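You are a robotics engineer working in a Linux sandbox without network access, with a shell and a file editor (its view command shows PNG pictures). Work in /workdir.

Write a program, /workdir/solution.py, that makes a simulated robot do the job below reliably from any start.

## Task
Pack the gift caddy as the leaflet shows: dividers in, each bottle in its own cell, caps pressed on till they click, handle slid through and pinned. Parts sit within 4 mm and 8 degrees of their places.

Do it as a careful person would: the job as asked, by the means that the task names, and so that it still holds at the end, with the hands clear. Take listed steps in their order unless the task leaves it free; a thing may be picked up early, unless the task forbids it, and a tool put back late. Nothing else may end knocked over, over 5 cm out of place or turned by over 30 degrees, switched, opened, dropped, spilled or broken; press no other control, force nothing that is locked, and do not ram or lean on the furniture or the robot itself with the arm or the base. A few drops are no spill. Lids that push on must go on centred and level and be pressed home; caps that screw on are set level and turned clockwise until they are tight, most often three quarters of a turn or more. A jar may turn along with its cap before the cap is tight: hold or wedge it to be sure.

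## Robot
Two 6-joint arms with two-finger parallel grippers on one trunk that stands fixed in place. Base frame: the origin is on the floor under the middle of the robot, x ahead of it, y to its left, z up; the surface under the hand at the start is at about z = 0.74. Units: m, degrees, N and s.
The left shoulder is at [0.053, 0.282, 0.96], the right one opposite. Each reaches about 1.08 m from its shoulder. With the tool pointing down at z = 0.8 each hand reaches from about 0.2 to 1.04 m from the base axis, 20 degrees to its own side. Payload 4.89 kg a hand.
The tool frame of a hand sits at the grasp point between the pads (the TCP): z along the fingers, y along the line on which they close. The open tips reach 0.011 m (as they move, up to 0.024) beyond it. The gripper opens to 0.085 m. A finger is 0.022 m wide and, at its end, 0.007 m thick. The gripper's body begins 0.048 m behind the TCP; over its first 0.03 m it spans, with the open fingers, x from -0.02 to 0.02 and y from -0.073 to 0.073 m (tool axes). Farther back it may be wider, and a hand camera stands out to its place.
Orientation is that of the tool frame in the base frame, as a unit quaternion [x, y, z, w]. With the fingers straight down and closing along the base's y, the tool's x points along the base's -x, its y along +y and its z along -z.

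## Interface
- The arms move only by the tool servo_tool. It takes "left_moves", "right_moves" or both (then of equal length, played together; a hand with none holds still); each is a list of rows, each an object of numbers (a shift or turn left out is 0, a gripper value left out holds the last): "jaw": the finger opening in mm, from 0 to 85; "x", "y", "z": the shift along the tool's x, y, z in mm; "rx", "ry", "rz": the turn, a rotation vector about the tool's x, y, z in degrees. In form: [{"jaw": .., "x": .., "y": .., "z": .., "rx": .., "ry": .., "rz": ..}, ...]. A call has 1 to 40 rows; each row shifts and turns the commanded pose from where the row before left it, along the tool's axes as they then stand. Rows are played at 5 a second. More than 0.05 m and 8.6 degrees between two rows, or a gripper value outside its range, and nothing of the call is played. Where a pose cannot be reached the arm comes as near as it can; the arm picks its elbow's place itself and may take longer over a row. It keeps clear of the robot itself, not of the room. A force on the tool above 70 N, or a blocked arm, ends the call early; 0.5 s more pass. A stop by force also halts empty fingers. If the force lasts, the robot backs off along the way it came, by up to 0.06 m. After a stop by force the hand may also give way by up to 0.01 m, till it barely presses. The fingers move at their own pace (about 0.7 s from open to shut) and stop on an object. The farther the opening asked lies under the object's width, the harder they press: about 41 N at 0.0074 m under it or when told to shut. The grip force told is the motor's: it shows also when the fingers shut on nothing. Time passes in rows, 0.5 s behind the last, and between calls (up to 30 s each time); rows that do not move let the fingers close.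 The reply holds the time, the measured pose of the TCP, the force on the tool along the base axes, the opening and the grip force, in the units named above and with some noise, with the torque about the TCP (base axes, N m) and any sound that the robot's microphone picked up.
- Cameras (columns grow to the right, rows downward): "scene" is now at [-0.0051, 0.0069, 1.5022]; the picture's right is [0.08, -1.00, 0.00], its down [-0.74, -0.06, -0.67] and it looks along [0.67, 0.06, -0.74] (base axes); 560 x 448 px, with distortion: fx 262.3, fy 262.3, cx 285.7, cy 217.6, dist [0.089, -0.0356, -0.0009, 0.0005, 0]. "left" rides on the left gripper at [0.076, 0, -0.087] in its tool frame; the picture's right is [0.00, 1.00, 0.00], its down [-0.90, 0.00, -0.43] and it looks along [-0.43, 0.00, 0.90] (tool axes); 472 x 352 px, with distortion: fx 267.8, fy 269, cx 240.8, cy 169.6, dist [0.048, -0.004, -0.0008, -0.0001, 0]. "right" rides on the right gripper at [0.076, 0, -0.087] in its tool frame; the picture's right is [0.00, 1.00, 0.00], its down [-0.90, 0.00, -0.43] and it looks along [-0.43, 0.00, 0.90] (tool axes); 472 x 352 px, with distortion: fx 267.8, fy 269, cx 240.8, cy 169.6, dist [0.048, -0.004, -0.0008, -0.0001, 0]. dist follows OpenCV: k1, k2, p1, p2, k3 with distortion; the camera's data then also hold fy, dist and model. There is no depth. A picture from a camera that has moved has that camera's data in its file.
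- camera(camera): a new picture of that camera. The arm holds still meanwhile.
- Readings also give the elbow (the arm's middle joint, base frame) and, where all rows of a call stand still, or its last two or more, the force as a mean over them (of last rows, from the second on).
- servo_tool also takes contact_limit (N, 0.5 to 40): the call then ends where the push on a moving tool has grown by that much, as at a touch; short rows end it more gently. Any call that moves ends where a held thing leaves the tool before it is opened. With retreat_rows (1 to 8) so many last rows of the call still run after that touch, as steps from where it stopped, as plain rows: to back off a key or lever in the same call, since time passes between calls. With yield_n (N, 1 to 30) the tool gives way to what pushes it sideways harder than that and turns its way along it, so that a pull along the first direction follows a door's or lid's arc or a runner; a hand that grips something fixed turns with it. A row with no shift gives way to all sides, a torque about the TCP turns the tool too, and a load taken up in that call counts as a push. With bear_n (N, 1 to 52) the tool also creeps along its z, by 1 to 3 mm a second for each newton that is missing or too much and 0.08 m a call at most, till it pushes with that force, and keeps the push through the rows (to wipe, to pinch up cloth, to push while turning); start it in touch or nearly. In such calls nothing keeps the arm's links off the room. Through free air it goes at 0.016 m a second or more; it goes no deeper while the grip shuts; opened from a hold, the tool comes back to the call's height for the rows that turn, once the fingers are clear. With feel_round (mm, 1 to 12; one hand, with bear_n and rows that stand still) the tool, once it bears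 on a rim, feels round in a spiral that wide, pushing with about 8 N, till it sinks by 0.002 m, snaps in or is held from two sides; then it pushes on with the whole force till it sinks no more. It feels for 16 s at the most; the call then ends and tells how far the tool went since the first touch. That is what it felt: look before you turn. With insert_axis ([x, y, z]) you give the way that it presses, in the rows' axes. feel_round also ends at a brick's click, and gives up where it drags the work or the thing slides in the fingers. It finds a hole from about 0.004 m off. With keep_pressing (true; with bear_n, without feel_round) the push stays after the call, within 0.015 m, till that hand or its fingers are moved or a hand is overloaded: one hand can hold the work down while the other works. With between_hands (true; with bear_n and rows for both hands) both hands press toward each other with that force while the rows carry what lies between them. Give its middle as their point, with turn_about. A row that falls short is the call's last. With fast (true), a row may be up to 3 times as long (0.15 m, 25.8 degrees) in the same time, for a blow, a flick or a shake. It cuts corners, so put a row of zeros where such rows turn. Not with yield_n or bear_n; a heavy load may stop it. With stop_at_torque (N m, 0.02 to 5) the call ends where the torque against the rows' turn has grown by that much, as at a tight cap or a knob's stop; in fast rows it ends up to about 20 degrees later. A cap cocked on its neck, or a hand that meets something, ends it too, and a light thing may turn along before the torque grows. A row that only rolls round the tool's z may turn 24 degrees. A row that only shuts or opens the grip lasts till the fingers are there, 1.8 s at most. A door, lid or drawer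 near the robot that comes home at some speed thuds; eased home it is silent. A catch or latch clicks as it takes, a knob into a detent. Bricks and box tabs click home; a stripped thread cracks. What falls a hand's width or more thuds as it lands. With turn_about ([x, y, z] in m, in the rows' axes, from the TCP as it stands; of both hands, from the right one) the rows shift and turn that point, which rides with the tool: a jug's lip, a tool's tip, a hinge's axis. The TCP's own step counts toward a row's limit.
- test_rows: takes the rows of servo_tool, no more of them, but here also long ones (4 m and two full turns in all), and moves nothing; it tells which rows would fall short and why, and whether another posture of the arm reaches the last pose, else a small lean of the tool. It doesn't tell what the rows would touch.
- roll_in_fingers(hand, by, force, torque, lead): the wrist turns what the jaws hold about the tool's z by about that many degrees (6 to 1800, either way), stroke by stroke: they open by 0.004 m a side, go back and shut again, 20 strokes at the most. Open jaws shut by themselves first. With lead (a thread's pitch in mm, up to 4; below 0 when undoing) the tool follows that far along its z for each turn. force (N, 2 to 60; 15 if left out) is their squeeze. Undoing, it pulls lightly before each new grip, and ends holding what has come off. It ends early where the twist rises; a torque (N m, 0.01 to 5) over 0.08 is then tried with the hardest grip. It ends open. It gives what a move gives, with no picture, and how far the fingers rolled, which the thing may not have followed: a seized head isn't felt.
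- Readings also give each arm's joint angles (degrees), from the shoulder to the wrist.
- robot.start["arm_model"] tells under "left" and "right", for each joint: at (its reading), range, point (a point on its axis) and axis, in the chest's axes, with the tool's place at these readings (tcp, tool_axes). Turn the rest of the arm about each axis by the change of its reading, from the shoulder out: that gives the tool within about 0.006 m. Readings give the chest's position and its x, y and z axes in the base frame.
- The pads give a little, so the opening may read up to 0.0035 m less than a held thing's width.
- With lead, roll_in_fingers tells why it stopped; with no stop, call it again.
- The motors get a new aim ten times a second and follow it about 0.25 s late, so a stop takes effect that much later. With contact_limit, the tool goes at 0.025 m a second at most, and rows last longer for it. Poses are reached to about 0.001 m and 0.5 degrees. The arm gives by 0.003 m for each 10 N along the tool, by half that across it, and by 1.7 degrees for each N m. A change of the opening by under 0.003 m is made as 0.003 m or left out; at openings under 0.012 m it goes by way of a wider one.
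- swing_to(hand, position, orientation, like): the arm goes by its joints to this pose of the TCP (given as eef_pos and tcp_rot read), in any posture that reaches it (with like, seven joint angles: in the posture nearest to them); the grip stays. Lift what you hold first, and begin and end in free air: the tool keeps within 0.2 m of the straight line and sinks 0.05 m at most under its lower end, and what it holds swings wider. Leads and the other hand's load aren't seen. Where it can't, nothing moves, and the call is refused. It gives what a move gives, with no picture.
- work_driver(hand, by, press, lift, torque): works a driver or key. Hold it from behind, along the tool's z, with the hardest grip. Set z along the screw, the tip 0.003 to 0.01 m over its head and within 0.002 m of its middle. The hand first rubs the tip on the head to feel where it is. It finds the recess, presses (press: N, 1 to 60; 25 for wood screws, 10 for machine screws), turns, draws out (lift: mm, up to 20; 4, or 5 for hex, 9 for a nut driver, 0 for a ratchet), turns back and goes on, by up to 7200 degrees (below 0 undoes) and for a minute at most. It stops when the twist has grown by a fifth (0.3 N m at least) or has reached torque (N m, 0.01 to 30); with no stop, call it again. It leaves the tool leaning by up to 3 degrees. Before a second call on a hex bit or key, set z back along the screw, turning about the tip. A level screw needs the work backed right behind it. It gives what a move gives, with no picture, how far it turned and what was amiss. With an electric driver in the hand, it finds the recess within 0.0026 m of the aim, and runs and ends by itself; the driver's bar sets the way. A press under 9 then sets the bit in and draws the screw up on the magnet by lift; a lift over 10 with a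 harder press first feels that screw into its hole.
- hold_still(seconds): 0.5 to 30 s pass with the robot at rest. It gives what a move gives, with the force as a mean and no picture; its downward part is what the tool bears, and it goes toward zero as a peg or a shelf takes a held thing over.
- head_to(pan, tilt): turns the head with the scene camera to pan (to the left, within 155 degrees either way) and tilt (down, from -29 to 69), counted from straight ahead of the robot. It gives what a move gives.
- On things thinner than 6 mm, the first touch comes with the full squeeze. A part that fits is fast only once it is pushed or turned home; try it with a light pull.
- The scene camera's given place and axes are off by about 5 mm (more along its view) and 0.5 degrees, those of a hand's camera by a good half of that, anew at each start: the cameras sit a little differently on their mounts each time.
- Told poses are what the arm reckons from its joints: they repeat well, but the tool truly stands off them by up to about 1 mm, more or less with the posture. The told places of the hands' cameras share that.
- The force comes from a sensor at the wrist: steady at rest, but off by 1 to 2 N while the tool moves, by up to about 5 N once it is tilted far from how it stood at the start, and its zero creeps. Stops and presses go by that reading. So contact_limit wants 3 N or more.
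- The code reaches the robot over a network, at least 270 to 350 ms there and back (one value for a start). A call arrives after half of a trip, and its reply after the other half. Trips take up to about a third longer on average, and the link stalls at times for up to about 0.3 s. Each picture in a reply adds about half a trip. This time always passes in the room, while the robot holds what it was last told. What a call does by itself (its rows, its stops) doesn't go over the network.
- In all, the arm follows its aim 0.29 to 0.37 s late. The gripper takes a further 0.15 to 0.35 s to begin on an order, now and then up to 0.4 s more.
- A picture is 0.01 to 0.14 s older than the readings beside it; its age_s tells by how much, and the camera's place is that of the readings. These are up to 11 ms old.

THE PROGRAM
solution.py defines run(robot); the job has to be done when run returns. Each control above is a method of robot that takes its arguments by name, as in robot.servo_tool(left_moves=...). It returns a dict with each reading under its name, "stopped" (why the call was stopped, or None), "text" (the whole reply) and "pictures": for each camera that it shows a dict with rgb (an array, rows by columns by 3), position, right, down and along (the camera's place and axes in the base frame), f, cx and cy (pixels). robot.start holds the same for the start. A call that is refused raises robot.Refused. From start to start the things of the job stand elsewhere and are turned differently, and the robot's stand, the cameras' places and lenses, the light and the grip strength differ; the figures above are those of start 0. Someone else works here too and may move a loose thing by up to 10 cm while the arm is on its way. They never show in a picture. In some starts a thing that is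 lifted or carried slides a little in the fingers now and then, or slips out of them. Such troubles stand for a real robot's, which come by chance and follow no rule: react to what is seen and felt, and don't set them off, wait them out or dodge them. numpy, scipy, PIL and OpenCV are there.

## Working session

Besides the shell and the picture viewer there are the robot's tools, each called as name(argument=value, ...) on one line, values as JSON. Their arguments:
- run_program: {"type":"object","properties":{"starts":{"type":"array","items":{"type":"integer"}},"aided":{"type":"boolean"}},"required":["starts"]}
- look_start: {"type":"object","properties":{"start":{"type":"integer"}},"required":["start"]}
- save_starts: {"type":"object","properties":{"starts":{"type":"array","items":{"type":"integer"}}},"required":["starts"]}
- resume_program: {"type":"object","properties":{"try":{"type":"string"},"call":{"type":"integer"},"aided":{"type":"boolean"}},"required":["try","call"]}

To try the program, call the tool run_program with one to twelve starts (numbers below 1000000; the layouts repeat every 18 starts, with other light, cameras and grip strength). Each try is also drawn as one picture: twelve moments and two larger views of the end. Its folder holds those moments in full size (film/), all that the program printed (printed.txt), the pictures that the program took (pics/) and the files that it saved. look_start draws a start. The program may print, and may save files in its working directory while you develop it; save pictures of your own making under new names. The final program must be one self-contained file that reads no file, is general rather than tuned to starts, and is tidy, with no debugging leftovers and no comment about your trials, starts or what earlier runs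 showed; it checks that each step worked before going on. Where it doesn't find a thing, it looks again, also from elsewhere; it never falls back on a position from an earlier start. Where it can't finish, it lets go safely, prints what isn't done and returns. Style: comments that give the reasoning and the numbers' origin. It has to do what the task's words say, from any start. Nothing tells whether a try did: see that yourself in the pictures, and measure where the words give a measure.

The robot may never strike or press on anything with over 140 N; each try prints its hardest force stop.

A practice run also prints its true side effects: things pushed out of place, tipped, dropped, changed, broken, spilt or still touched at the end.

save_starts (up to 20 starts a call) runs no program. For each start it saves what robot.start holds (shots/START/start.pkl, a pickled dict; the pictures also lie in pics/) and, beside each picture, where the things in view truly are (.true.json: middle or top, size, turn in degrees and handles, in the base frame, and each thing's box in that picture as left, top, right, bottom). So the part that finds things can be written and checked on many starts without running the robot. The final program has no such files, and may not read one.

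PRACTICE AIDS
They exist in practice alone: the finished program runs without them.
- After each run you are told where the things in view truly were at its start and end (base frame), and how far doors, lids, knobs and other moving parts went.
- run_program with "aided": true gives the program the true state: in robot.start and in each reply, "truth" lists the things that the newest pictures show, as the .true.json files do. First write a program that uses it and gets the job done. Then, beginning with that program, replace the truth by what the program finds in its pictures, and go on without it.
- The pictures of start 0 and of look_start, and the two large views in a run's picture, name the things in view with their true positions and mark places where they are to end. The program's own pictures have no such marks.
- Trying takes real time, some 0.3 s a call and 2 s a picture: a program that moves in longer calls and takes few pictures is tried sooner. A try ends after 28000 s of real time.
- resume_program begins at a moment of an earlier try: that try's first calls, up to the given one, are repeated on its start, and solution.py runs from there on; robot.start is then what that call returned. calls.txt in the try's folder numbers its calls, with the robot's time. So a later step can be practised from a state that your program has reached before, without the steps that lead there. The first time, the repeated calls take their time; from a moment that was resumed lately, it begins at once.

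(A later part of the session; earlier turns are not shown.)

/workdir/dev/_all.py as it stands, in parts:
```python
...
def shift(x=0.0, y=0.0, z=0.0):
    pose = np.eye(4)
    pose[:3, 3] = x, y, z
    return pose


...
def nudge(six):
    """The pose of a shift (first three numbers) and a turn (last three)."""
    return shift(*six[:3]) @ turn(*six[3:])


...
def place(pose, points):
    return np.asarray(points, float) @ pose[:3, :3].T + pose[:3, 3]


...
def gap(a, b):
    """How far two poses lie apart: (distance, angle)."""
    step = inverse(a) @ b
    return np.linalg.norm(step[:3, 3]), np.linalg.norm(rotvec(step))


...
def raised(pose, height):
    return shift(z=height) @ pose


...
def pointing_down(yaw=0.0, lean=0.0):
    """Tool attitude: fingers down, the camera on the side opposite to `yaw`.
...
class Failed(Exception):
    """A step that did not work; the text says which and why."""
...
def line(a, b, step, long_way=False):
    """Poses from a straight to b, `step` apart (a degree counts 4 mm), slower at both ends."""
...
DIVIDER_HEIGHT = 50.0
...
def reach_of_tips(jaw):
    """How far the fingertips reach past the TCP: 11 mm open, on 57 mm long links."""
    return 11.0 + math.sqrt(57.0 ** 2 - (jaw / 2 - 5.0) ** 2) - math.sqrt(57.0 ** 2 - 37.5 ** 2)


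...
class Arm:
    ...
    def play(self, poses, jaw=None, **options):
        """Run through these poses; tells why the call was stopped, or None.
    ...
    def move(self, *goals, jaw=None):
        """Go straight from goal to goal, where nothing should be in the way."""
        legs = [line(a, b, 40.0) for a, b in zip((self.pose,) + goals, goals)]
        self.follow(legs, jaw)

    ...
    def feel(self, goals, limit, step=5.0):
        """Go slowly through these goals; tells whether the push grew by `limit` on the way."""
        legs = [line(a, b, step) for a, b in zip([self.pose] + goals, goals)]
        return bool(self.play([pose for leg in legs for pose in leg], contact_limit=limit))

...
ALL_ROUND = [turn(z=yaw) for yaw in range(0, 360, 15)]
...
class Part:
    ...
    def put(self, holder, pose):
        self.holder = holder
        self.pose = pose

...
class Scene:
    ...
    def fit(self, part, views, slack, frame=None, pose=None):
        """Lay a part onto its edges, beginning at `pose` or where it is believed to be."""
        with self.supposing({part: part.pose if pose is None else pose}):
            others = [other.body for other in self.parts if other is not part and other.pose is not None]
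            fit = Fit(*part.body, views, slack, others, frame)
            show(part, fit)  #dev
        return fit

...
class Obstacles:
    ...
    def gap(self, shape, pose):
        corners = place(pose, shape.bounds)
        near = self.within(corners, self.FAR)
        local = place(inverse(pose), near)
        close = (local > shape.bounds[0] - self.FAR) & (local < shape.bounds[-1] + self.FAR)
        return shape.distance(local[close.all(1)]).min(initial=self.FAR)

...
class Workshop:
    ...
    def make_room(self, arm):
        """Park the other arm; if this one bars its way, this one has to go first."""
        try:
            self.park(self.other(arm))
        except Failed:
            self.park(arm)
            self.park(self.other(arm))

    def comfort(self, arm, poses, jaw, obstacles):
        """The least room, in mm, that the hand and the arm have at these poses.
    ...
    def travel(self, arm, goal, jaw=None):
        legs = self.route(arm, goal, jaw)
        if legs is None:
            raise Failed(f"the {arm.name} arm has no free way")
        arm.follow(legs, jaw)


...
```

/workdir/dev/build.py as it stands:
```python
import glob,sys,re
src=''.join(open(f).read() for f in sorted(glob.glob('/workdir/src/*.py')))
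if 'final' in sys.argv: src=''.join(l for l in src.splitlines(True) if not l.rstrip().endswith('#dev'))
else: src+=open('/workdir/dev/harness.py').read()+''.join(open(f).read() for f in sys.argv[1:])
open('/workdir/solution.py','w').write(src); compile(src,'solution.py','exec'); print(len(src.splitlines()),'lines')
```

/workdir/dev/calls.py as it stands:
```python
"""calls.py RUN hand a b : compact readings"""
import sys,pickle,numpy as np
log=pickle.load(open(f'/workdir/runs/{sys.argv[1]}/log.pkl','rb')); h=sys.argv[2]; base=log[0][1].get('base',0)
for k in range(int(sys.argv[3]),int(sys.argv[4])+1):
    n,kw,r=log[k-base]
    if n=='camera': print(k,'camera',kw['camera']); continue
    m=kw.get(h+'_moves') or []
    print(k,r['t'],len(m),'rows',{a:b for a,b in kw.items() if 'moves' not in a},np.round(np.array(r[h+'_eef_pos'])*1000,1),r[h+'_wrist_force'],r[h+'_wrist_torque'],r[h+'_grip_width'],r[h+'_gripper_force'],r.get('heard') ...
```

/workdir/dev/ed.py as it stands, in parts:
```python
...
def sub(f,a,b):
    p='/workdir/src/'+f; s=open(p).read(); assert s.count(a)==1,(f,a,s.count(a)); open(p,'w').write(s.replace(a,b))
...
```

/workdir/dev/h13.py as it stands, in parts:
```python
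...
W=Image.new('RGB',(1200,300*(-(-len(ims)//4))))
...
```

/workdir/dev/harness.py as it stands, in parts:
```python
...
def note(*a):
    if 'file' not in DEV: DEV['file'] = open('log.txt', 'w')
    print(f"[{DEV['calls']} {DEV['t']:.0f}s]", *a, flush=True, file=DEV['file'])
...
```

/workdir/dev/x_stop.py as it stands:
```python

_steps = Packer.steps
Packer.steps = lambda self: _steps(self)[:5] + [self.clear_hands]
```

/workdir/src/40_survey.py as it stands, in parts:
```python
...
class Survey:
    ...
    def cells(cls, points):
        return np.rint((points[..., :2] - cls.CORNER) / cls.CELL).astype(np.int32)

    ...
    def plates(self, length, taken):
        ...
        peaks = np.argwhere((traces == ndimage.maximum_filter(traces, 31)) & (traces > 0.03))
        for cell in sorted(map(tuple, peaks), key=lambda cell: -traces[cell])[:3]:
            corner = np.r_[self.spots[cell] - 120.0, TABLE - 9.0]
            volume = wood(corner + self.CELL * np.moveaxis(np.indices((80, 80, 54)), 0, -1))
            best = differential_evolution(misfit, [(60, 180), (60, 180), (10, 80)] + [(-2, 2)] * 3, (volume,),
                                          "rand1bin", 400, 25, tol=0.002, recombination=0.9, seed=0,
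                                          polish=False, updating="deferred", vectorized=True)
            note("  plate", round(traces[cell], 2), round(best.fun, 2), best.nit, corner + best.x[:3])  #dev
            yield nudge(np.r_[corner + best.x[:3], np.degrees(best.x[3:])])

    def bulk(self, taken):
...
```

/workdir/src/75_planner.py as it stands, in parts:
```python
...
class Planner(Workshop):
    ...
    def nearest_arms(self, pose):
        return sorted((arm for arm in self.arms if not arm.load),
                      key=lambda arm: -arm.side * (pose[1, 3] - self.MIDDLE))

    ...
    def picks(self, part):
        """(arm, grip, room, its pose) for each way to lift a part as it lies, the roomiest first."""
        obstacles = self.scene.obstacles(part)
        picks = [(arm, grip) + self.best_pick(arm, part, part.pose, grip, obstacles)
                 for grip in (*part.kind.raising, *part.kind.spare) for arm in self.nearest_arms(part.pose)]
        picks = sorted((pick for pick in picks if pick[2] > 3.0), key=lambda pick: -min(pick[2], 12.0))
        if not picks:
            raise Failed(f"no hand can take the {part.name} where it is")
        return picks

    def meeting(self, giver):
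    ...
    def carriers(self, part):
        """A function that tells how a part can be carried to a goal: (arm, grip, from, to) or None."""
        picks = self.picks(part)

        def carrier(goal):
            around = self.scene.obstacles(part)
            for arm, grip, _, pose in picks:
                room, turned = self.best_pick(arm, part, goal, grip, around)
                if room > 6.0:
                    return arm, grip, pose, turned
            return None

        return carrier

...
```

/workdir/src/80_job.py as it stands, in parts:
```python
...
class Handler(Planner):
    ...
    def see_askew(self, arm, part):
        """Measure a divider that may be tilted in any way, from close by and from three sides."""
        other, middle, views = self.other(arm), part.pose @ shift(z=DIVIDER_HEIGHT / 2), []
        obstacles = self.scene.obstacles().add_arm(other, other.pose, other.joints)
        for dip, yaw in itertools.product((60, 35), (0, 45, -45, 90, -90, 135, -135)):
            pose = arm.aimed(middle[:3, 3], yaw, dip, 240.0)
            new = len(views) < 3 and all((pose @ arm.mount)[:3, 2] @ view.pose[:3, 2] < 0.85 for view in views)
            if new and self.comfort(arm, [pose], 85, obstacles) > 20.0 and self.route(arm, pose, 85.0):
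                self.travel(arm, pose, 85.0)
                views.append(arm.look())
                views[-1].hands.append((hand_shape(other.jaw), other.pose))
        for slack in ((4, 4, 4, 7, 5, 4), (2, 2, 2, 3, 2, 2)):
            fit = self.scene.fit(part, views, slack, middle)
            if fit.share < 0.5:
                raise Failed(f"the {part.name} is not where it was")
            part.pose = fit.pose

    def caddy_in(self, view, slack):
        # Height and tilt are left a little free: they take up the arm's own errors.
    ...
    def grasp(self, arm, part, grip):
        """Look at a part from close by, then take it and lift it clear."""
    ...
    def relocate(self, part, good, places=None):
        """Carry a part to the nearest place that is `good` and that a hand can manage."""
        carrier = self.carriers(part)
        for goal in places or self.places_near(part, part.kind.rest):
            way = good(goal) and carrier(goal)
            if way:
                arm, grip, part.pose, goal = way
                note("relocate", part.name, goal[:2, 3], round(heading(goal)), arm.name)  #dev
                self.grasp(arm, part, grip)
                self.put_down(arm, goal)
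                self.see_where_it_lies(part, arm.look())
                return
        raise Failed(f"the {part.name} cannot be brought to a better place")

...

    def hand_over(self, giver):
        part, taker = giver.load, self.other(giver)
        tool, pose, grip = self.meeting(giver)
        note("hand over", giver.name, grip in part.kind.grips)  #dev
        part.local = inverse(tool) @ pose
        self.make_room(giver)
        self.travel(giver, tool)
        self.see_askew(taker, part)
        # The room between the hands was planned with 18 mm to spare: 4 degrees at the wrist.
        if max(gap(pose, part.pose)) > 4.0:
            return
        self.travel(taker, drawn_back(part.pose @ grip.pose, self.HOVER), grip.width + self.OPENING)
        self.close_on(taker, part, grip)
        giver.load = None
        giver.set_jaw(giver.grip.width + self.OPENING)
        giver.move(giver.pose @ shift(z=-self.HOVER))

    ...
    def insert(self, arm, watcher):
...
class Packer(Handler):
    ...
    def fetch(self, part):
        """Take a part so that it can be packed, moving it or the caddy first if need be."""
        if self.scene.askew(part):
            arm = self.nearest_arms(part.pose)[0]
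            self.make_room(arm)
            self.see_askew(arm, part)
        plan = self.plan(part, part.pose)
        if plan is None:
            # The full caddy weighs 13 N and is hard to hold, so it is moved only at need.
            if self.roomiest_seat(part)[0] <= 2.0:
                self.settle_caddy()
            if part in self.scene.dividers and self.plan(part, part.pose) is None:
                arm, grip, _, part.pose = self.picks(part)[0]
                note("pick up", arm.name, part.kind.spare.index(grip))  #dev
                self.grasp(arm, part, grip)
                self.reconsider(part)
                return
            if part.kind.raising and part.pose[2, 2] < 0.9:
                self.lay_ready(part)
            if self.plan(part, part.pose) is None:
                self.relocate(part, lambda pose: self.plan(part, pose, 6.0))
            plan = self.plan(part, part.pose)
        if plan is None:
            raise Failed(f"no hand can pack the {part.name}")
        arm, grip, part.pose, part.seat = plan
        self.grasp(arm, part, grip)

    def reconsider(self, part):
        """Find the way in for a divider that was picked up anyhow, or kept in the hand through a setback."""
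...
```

```bash
cd /workdir; for s in 80 81 82 83 84 86 87 89; do echo "== $s"; grep -A400 "DROP" runs/030_start$s/log.txt | grep -E "plate|pick up|hand over|grasp|hold vs|TROUBLE|stop|seated|missing" | head -16 | cut -c1-130; done
```

```text
== 80
[84 197s] TROUBLE the short divider slipped out of the fingers
[110 228s]   plate 1.05 -0.69 286 [637.6 384.2 741.3]
[110 228s] survey: missing []
[116 250s] TROUBLE no hand can take the short divider where it is
[142 284s] survey: missing []
[148 303s] TROUBLE no hand can take the short divider where it is
[174 337s] survey: missing []
[180 357s] TROUBLE no hand can take the short divider where it is
[206 390s] survey: missing []
[212 410s] TROUBLE no hand can take the short divider where it is
[238 444s] survey: missing []
[244 464s] TROUBLE no hand can take the short divider where it is
== 81
[84 194s] TROUBLE the short divider slipped out of the fingers
[110 223s]   plate 0.99 -0.59 400 [574.6 551.9 762.5]
[110 223s] survey: missing []
[116 243s] pick up left 8
[120 252s]   grasp [-0.1  0.5 -0.3 -0.2  0.   0. ] w 49.9 [ 0.5 -0.5  2.9]
[121 254s] hand over left True
[132 277s]   grasp [ 0.1  0.1  0.2 -0.1  0.1 -0.2] w 3.8 [ 2.6 -2.8  0.1]
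[139 290s]     hold vs grip [-0.6 -0.   0.5  0.  -0.1  0. ]
[143 296s]     hold vs grip [-0.2 -0.  -0.   0.  -0.2 -0. ]
[149 312s]   seated short divider [-0.  -0.  -0.1 -0.  -0.   0. ]
== 82
[76 177s] TROUBLE the short divider slipped out of the fingers
[102 208s]   plate 1.05 -0.71 241 [586.1 200.5 742.9]
[102 208s] survey: missing []
[108 229s] pick up left 4
[112 239s]   grasp [ 0.7 -0.2 -0.8  0.   0.1  0.1] w 49.9 [-1.5 -0.6  3.2]
[113 241s] hand over left False
[124 266s]   grasp [-0.6  0.4 -0.3  0.2 -0.  -0.2] w 4.0 [-0.9  2.1  2.3]
[126 269s] hand over right True
[138 300s]   grasp [ 0.1 -0.1 -0.  -0.   0.   0.1] w 4.0 [-3.6 -0.8  2. ]
[145 317s]     hold vs grip [-0.3  0.   0.8  0.  -0.1 -0. ]
[149 323s]     hold vs grip [-0.2  0.   0.3  0.  -0.1 -0. ]
[155 340s]   seated short divider [-0.6  0.3 -0.1  0.   0.  -0. ]
[161 358s]   grasp [-0.2  0.1  0.5  0.1 -0.3 -0.1] w 4.0 [-1.8 -0.1  1.7]
[166 372s]     hold vs grip [ 0.4  0.   0.5  0.  -0.  -0. ]
[170 378s]     hold vs grip [ 1.1  0.   0.7  0.1  0.  -0. ]
[176 394s]   seated short divider [-0.  -0.1 -0.2  0.  -0.   0. ]
== 83
[63 151s] TROUBLE the short divider slipped out of the fingers
[89 184s]   plate 1.05 -0.67 337 [654.6 162.5 741.5]
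[89 184s] survey: missing []
[95 204s] pick up left 0
[99 216s]   grasp [-0.2 -0.4  0.3 -0.1 -0.   0.1] w 50.0 [0.  0.1 0.1]
[100 218s] hand over left True
[111 241s]   grasp [ 0.2 -0.  -0.4  0.1 -0.1  0.1] w 4.1 [ 0.4 -0.3  1.2]
[118 254s]     hold vs grip [-1.1 -0.   1.1  0.  -0.2 -0.1]
[122 261s]     hold vs grip [-1.1 -0.   1.   0.  -0.2 -0. ]
[128 277s]   seated short divider [-0.8 -0.4  0.  -0.   0.  -0. ]
[134 293s]   grasp [ 0.1  0.2  0.2  0.1  0.  -0.1] w 4.1 [0.1 3.6 0.8]
[139 306s]     hold vs grip [ 0.  -0.   0.   0.1 -0.1  0. ]
[143 312s]     hold vs grip [ 0.5 -0.1 -0.5  0.1 -0.1  0.1]
[149 329s]   seated short divider [ 0.9 -0.1 -0.3 -0.   0.  -0. ]
== 84
[43 97s] TROUBLE the long divider slipped out of the fingers
[69 127s]   plate 0.07 -0.18 400 [ 863.9 -520.6  803.8]
[69 127s]   plate 0.06 -0.15 400 [589.5 447.5 789.6]
[69 127s] survey: missing []
[74 144s]   grasp [-0.4 -0.5  0.3 -0.4  0.   0.1] w 3.8 [-0.4  0.5 -0.4]
[79 156s]     hold vs grip [-3.1  0.  -3.5 -0.  -6.6  0. ]
[83 166s]     hold vs grip [-4.8  0.  -4.4 -0.  -6.7  0.1]
[84 173s]    stop left stopped in row 21 (left hand): the force on the tool changed by as much as  [ 0.2 -0.5  1. ]
[89 178s]   seated long divider [ 2.2 -0.1  0.3  0.   0.  -0. ]
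[95 194s]   grasp [ 0.1  0.3 -0.   0.3 -0.1  0. ] w 3.8 [-0.3  0.9 -1.9]
[100 207s]     hold vs grip [-0.5 -0.   0.6  0.  -0.  -0.1]
[104 213s]     hold vs grip [-0.2 -0.  -0.   0.1 -0.  -0.1]
[110 228s]   seated short divider [ 0.8  0.5 -0.2  0.   0.  -0. ]
[116 246s]   grasp [ 0.1  0.3 -0.9  0.1  0.   0.3] w 3.8 [-0.1  1.9 -1.2]
[121 258s]     hold vs grip [-0.7 -0.   1.   0.  -0.1 -0.1]
[125 264s]     hold vs grip [-0.5 -0.   0.8  0.1 -0.1 -0.1]
== 86
[63 154s] TROUBLE the short divider slipped out of the fingers
[89 187s]   plate 0.85 -0.53 400 [513.1 505.8 742.7]
[89 187s] survey: missing []
[95 208s] pick up left 0
[99 217s]   grasp [ 0.1  0.2 -0.7  0.2  0.2  0.1] w 49.9 [ 0.6 -0.8  2.3]
[100 220s] hand over left True
[111 243s]   grasp [-0.   0.2 -0.2  0.1 -0.1  0.4] w 4.0 [-1.  -1.6  1.5]
[118 258s]     hold vs grip [-0.3 -0.   1.4 -0.1  0.  -0. ]
[122 264s]     hold vs grip [-0.9  0.1  0.8 -0.1  0.  -0.1]
[128 281s]   seated short divider [ 1.9  0.2 -0.2  0.   0.  -0. ]
[134 299s]   grasp [-0.1 -0.6 -0.1 -0.3 -0.1  0.1] w 4.0 [-1.7 -1.8  0.9]
[139 309s]     hold vs grip [-0.4  0.   0.5  0.  -0.  -0.1]
[143 316s]     hold vs grip [-0.2  0.   0.2  0.  -0.  -0.1]
[149 332s]   seated short divider [ 0.5 -0.5  0.1 -0.   0.  -0. ]
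== 87
[103 241s] TROUBLE the short divider slipped out of the fingers
[129 273s]   plate 0.06 -0.18 400 [ 883.4 -565.5  764.3]
[129 273s] survey: missing []
[135 293s] TROUBLE the short divider is not where it was
[161 326s] survey: missing []
[167 345s] TROUBLE the short divider is not where it was
[193 378s] survey: missing []
[199 397s] TROUBLE the short divider is not where it was
[225 430s] survey: missing []
[231 449s] TROUBLE the short divider is not where it was
[257 482s] survey: missing []
[263 500s] TROUBLE the short divider is not where it was
== 89
[72 175s] TROUBLE the short divider slipped out of the fingers
[98 206s]   plate 1.02 -0.6 309 [623.4 489.1 749.5]
[98 206s]   plate 0.03 -0.23 321 [1096.4  432.   777.3]
[98 206s] survey: missing ['short divider']
[120 240s]   plate 1.23 -0.72 194 [622.3 484.6 764.6]
[120 240s] survey: missing []
[126 262s] pick up left 8
[130 274s]   grasp [ 0.3 -0.1  0.1  0.2 -0.1  0.1] w 49.9 [-0.5 -0.3  1.4]
[131 276s] hand over left True
[142 299s]   grasp [-0.8  0.4 -0.3 -0.   0.1 -0. ] w 3.8 [-0.9 -0.4  0. ]
[149 314s]     hold vs grip [-1.  -0.1  2.4  0.  -0.1  0. ]
[153 320s]     hold vs grip [-0.8 -0.   2.1  0.  -0.1 -0. ]
[159 336s]   seated short divider [-0.  0.  0. -0.  0. -0.]
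```

```bash
cd /workdir/dev && cat h13.py; python3 h13.py 030_start80 637 382 745 110 115 145 4; cp ../pics/a.png ../pics/b.png; python3 h13.py 030_start87 659 72 800 100 115 150 4; python3 -c "
from PIL import Image
a=Image.open('../pics/a.png');b=Image.open('../pics/b.png');W=Image.new('RGB',(max(a.width,b.width),a.height+b.height));W.paste(b,(0,0));W.paste(a,(0,b.height));W.save('../pics/a.png')"
```

```text
"""h13.py RUN x y z half call_a call_b n : crops round a point, nearest n views"""
from rl import *
log,views,st=load_run(sys.argv[1]); c=np.array(list(map(float,sys.argv[2:5]))); h=float(sys.argv[5]); a,b,n=map(int,sys.argv[6:9]); ims=[]
vs=sorted([(np.linalg.norm(v.eye-c),k,v) for k,v in views.items() if a<=k<=b and v.sees(c[None])[0]])[:n]
for _,k,v in vs:
    im=crop(v,c+np.array(box((-h,h),(-h,h),(-40,40))),300,2); ImageDraw.Draw(im).text((2,2),f'{k} {(v.eye-c).round().astype(int).tolist()}',fill=(255,255,0)); ims.append(im)
W=Image.new('RGB',(1200,300*(-(-len(ims)//4))))
for i,im in enumerate(ims): W.paste(im,(300*(i%4),300*(i//4)))
W.save('/workdir/pics/'+(sys.argv[9] if len(sys.argv)>9 else 'a')+'.png')
```

View /workdir/pics/a.png

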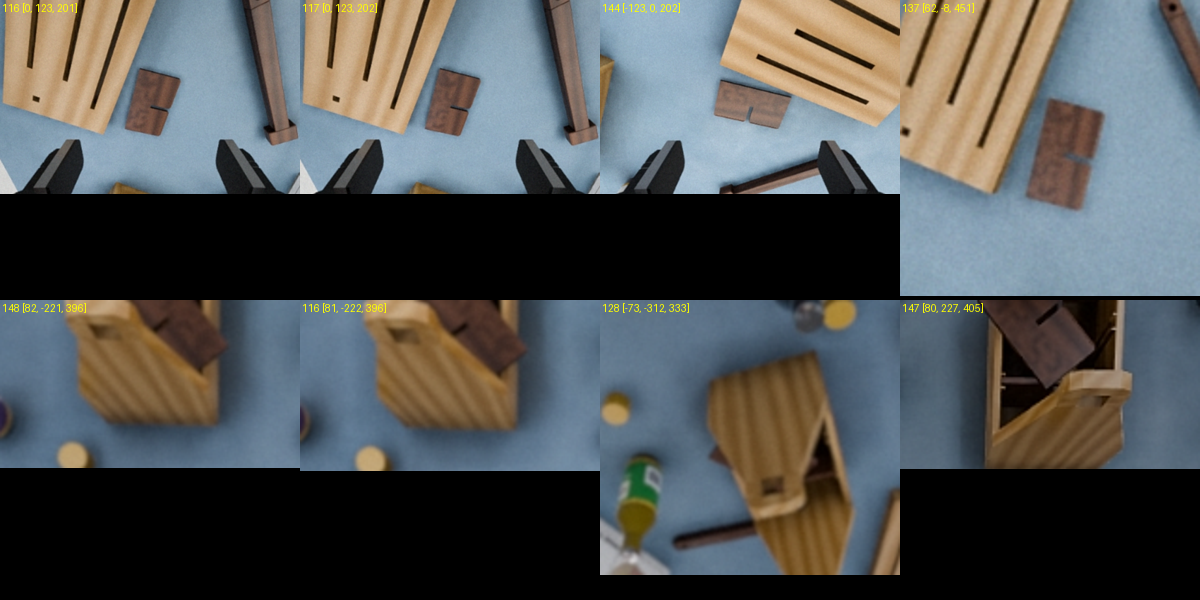

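```bash
cd /workdir && python3 - <<'E'
import sys; sys.path.insert(0,'dev')
from ed import *
sub('40_survey.py','''            yield nudge(np.r_[corner + best.x[:3], np.degrees(best.x[3:])])
''','''            if ndimage.map_coordinates(ground, self.cells(corner + best.x[:3])[:, None], order=0)[0]:
                yield nudge(np.r_[corner + best.x[:3], np.degrees(best.x[3:])])
''')
sub('75_planner.py','''        picks = sorted((pick for pick in picks if pick[2] > 3.0), key=lambda pick: -min(pick[2], 12.0))
        if not picks:
            raise Failed(f"no hand can take the {part.name} where it is")
        return picks
''','''        return sorted((pick for pick in picks if pick[2] > 3.0), key=lambda pick: -min(pick[2], 12.0))
''')
sub('75_planner.py','''        picks = self.picks(part)

''','''        picks = self.picks(part)
        if not picks:
            raise Failed(f"no hand can take the {part.name} where it is")

''')
sub('80_job.py','''    def hand_over(self, giver):
''','''    def drag(self, part):
        """Draw a fallen divider 35 mm toward open table, with the shut fingertips bearing lightly on it."""
        obstacles, middle = self.scene.obstacles(part), place(part.pose, (0, 0, DIVIDER_HEIGHT / 2))
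        way = max((shift(*place(twin, (17.5, 0, 0))) for twin in ALL_ROUND), key=lambda half: sum(
            obstacles.gap(part.kind.shape, moved @ part.pose) for moved in (half, half @ half)))
        for arm, twin in itertools.product(self.nearest_arms(part.pose), ALL_ROUND):
            tool = shift(*middle) @ twin @ pointing_down() @ shift(z=-reach_of_tips(0.0))
            if self.comfort(arm, [tool, way @ way @ tool], 0, obstacles) > 3.0:
                note("drag", arm.name, 2 * way[:2, 3])  #dev
                self.make_room(arm)
                self.travel(arm, raised(tool, 40.0), 0.0)
                arm.feel([tool], 4.0, 2.0)
                arm.play(line(arm.pose, way @ way @ arm.pose, 3.0), bear_n=4.0)
                arm.move(raised(arm.pose, self.HOVER))
                return

    def pick_up_fallen(self, part):
        """Take a divider in any way that it can be taken, and get it into the grip for packing."""
        picks = self.picks(part)
        if not picks:
            self.drag(part)
            part.put(None, None)
            raise Failed(f"the {part.name} lay where no hand can take it")
        arm, grip, _, part.pose = picks[0]
        note("pick up", arm.name, part.kind.spare.index(grip))  #dev
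        self.grasp(arm, part, grip)
        self.reconsider(part)

    def hand_over(self, giver):
''')
sub('80_job.py','''                arm, grip, _, part.pose = self.picks(part)[0]
                note("pick up", arm.name, part.kind.spare.index(grip))  #dev
                self.grasp(arm, part, grip)
                self.reconsider(part)
                return
''','''                self.pick_up_fallen(part)
                self.reconsider(part)
                return
''')
sub('80_job.py','''        """Take a divider in any way that it can be taken, and get it into the grip for packing."""
''','''        """Take a divider in any way that it can be taken."""
''')
sub('80_job.py','''        self.grasp(arm, part, grip)
        self.reconsider(part)

    def hand_over''','''        self.grasp(arm, part, grip)

    def hand_over''')
sub('80_job.py','''            if fit.share < 0.5:
                raise Failed(f"the {part.name} is not where it was")
''','''            if fit.share < 0.5:
                if part.holder is None:
                    part.pose = None
                raise Failed(f"the {part.name} is not where it was")
''')
E
python3 dev/resume.py 030_start80 4 call=84 lost=4 dev/x_stop.py
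```

```text
2359 lines
resume 030_start80 call 84
```

resume_program(try="030_start80", call=84)

```text
start 80: the program ran to its end; ended at 398 s after 103 calls; force stops 0; side effects: none; picture: runs/031_start80/film.png
truly, at the start (base frame, m): gift caddy middle [0.606, 0.238, 0.825], turned -99.0 degrees; long divider middle [0.595, 0.45, 0.771], turned -113.0 degrees; short divider middle [0.563, 0.464, 0.771], turned -113.0 degrees; short divider middle [0.53, 0.477, 0.771], turned -113.0 degrees; purple soy miniature middle [0.712, -0.046, 0.802], turned -3.0 degrees; red chilli oil miniature middle [0.697, -0.175, 0.802], turned -115.0 degrees; yellow sesame oil miniature middle [0.787, -0.28, 0.802], turned 118.0 degrees; blue vinegar miniature middle [0.612, -0.013, 0.802], turned 43.0 degrees; green pepper oil miniature middle [0.802, 0.061, 0.802], turned 138.0 degrees; white rice wine miniature middle [0.787, 0.198, 0.802], turned -14.0 degrees; caddy handle middle [0.766, 0.425, 0.748], turned 117.0 degrees; handle pin middle [0.477, 0.169, 0.749], turned -66.0 degrees; gift cap middle [0.555, -0.251, 0.75], turned -118.0 degrees; gift cap middle [0.545, 0.079, 0.75], turned -77.0 degrees; gift cap middle [0.46, 0.061, 0.75], turned 138.0 degrees; gift cap middle [0.761, -0.181, 0.75], turned 39.0 degrees
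truly, at the end (base frame, m): gift caddy middle [0.625, 0.151, 0.825], turned -29.0 degrees; long divider middle [0.625, 0.151, 0.773], turned 151.0 degrees; short divider middle [0.604, 0.163, 0.773], turned -119.0 degrees; short divider middle [0.645, 0.14, 0.773], turned -119.0 degrees; purple soy miniature middle [0.712, -0.046, 0.802], turned -3.0 degrees; red chilli oil miniature middle [0.697, -0.175, 0.802], turned -115.0 degrees; yellow sesame oil miniature middle [0.787, -0.28, 0.802], turned 118.0 degrees; blue vinegar miniature middle [0.612, -0.013, 0.802], turned 43.0 degrees; green pepper oil miniature middle [0.802, 0.061, 0.802], turned 138.0 degrees; white rice wine miniature middle [0.787, 0.198, 0.802], turned -14.0 degrees; caddy handle middle [0.766, 0.425, 0.748], turned 117.0 degrees; handle pin middle [0.477, 0.169, 0.749], turned -66.0 degrees; gift cap middle [0.555, -0.251, 0.75], turned -118.0 degrees; gift cap middle [0.545, 0.079, 0.75], turned -77.0 degrees; gift cap middle [0.46, 0.061, 0.75], turned 138.0 degrees; gift cap middle [0.761, -0.181, 0.75], turned 39.0 degrees
Setback: the short divider is not to be seen.
Setback: the short divider lay where no hand can take it.
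```

```bash
cd /workdir; grep -E "plate|drag|pick up|hand over|grasp|hold vs|TROUBLE|stop|seated|missing" runs/031_start80/log.txt | cut -c1-130; python3 dev/calls.py 031_start80 left 117 121; cp -r src src_032; python3 dev/build.py
```

```text
[84 0s] TROUBLE the short divider is not to be seen
[110 228s]   plate 1.06 -0.69 298 [638.5 383.4 742.3]
[110 228s] survey: missing []
[116 250s] drag left [ 30.3 -17.5]
[118 259s]    stop left stopped in row 22 (left hand): the force on the tool changed by as much as  [-0.1 -0.1  0.1]
[120 265s] TROUBLE the short divider lay where no hand can take it
[146 297s]   plate 1.06 -0.7 330 [667.3 366.1 742.7]
[146 297s] survey: missing []
[152 319s] pick up left 0
[156 328s]   grasp [-0.1 -0.1 -0.1 -0.  -0.  -0. ] w 50.0 [0.  0.  0.5]
[157 330s] hand over left True
[168 354s]   grasp [ 0.   0.4  0.2 -0.   0.2  0.2] w 4.0 [-0.8 -0.6 -0.3]
[175 367s]     hold vs grip [-0.3 -0.  -0.5  0.  -0.2 -0. ]
[179 373s]     hold vs grip [-0.1  0.  -1.4  0.  -0.3 -0.1]
[185 389s]   seated short divider [-0.4 -0.2  0.1  0.   0.  -0. ]
117 253.9 8 rows {'fast': True} [637.  382.3 806. ] [0.4, 0.2, -0.1] [0.0, 0.07, 0.02] 0.0 19.3  
118 259.4 22 rows {'contact_limit': 4.0} [637.4 382.5 767.4] [-0.1, -0.1, 0.1] [0.02, -0.03, 0.02] 0.0 19.5  stopped in row 22 (left hand): the force
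119 262.9 13 rows {'bear_n': 4.0} [666.7 364.4 767.4] [-1.6, 0.9, 5.7] [0.04, 0.06, 0.01] 0.0 14.7  
120 264.7 4 rows {'fast': True} [666.7 364.3 826. ] [-0.1, -0.1, -0.2] [0.03, 0.01, 0.01] 0.0 20.3  
121 camera left
2345 lines
```

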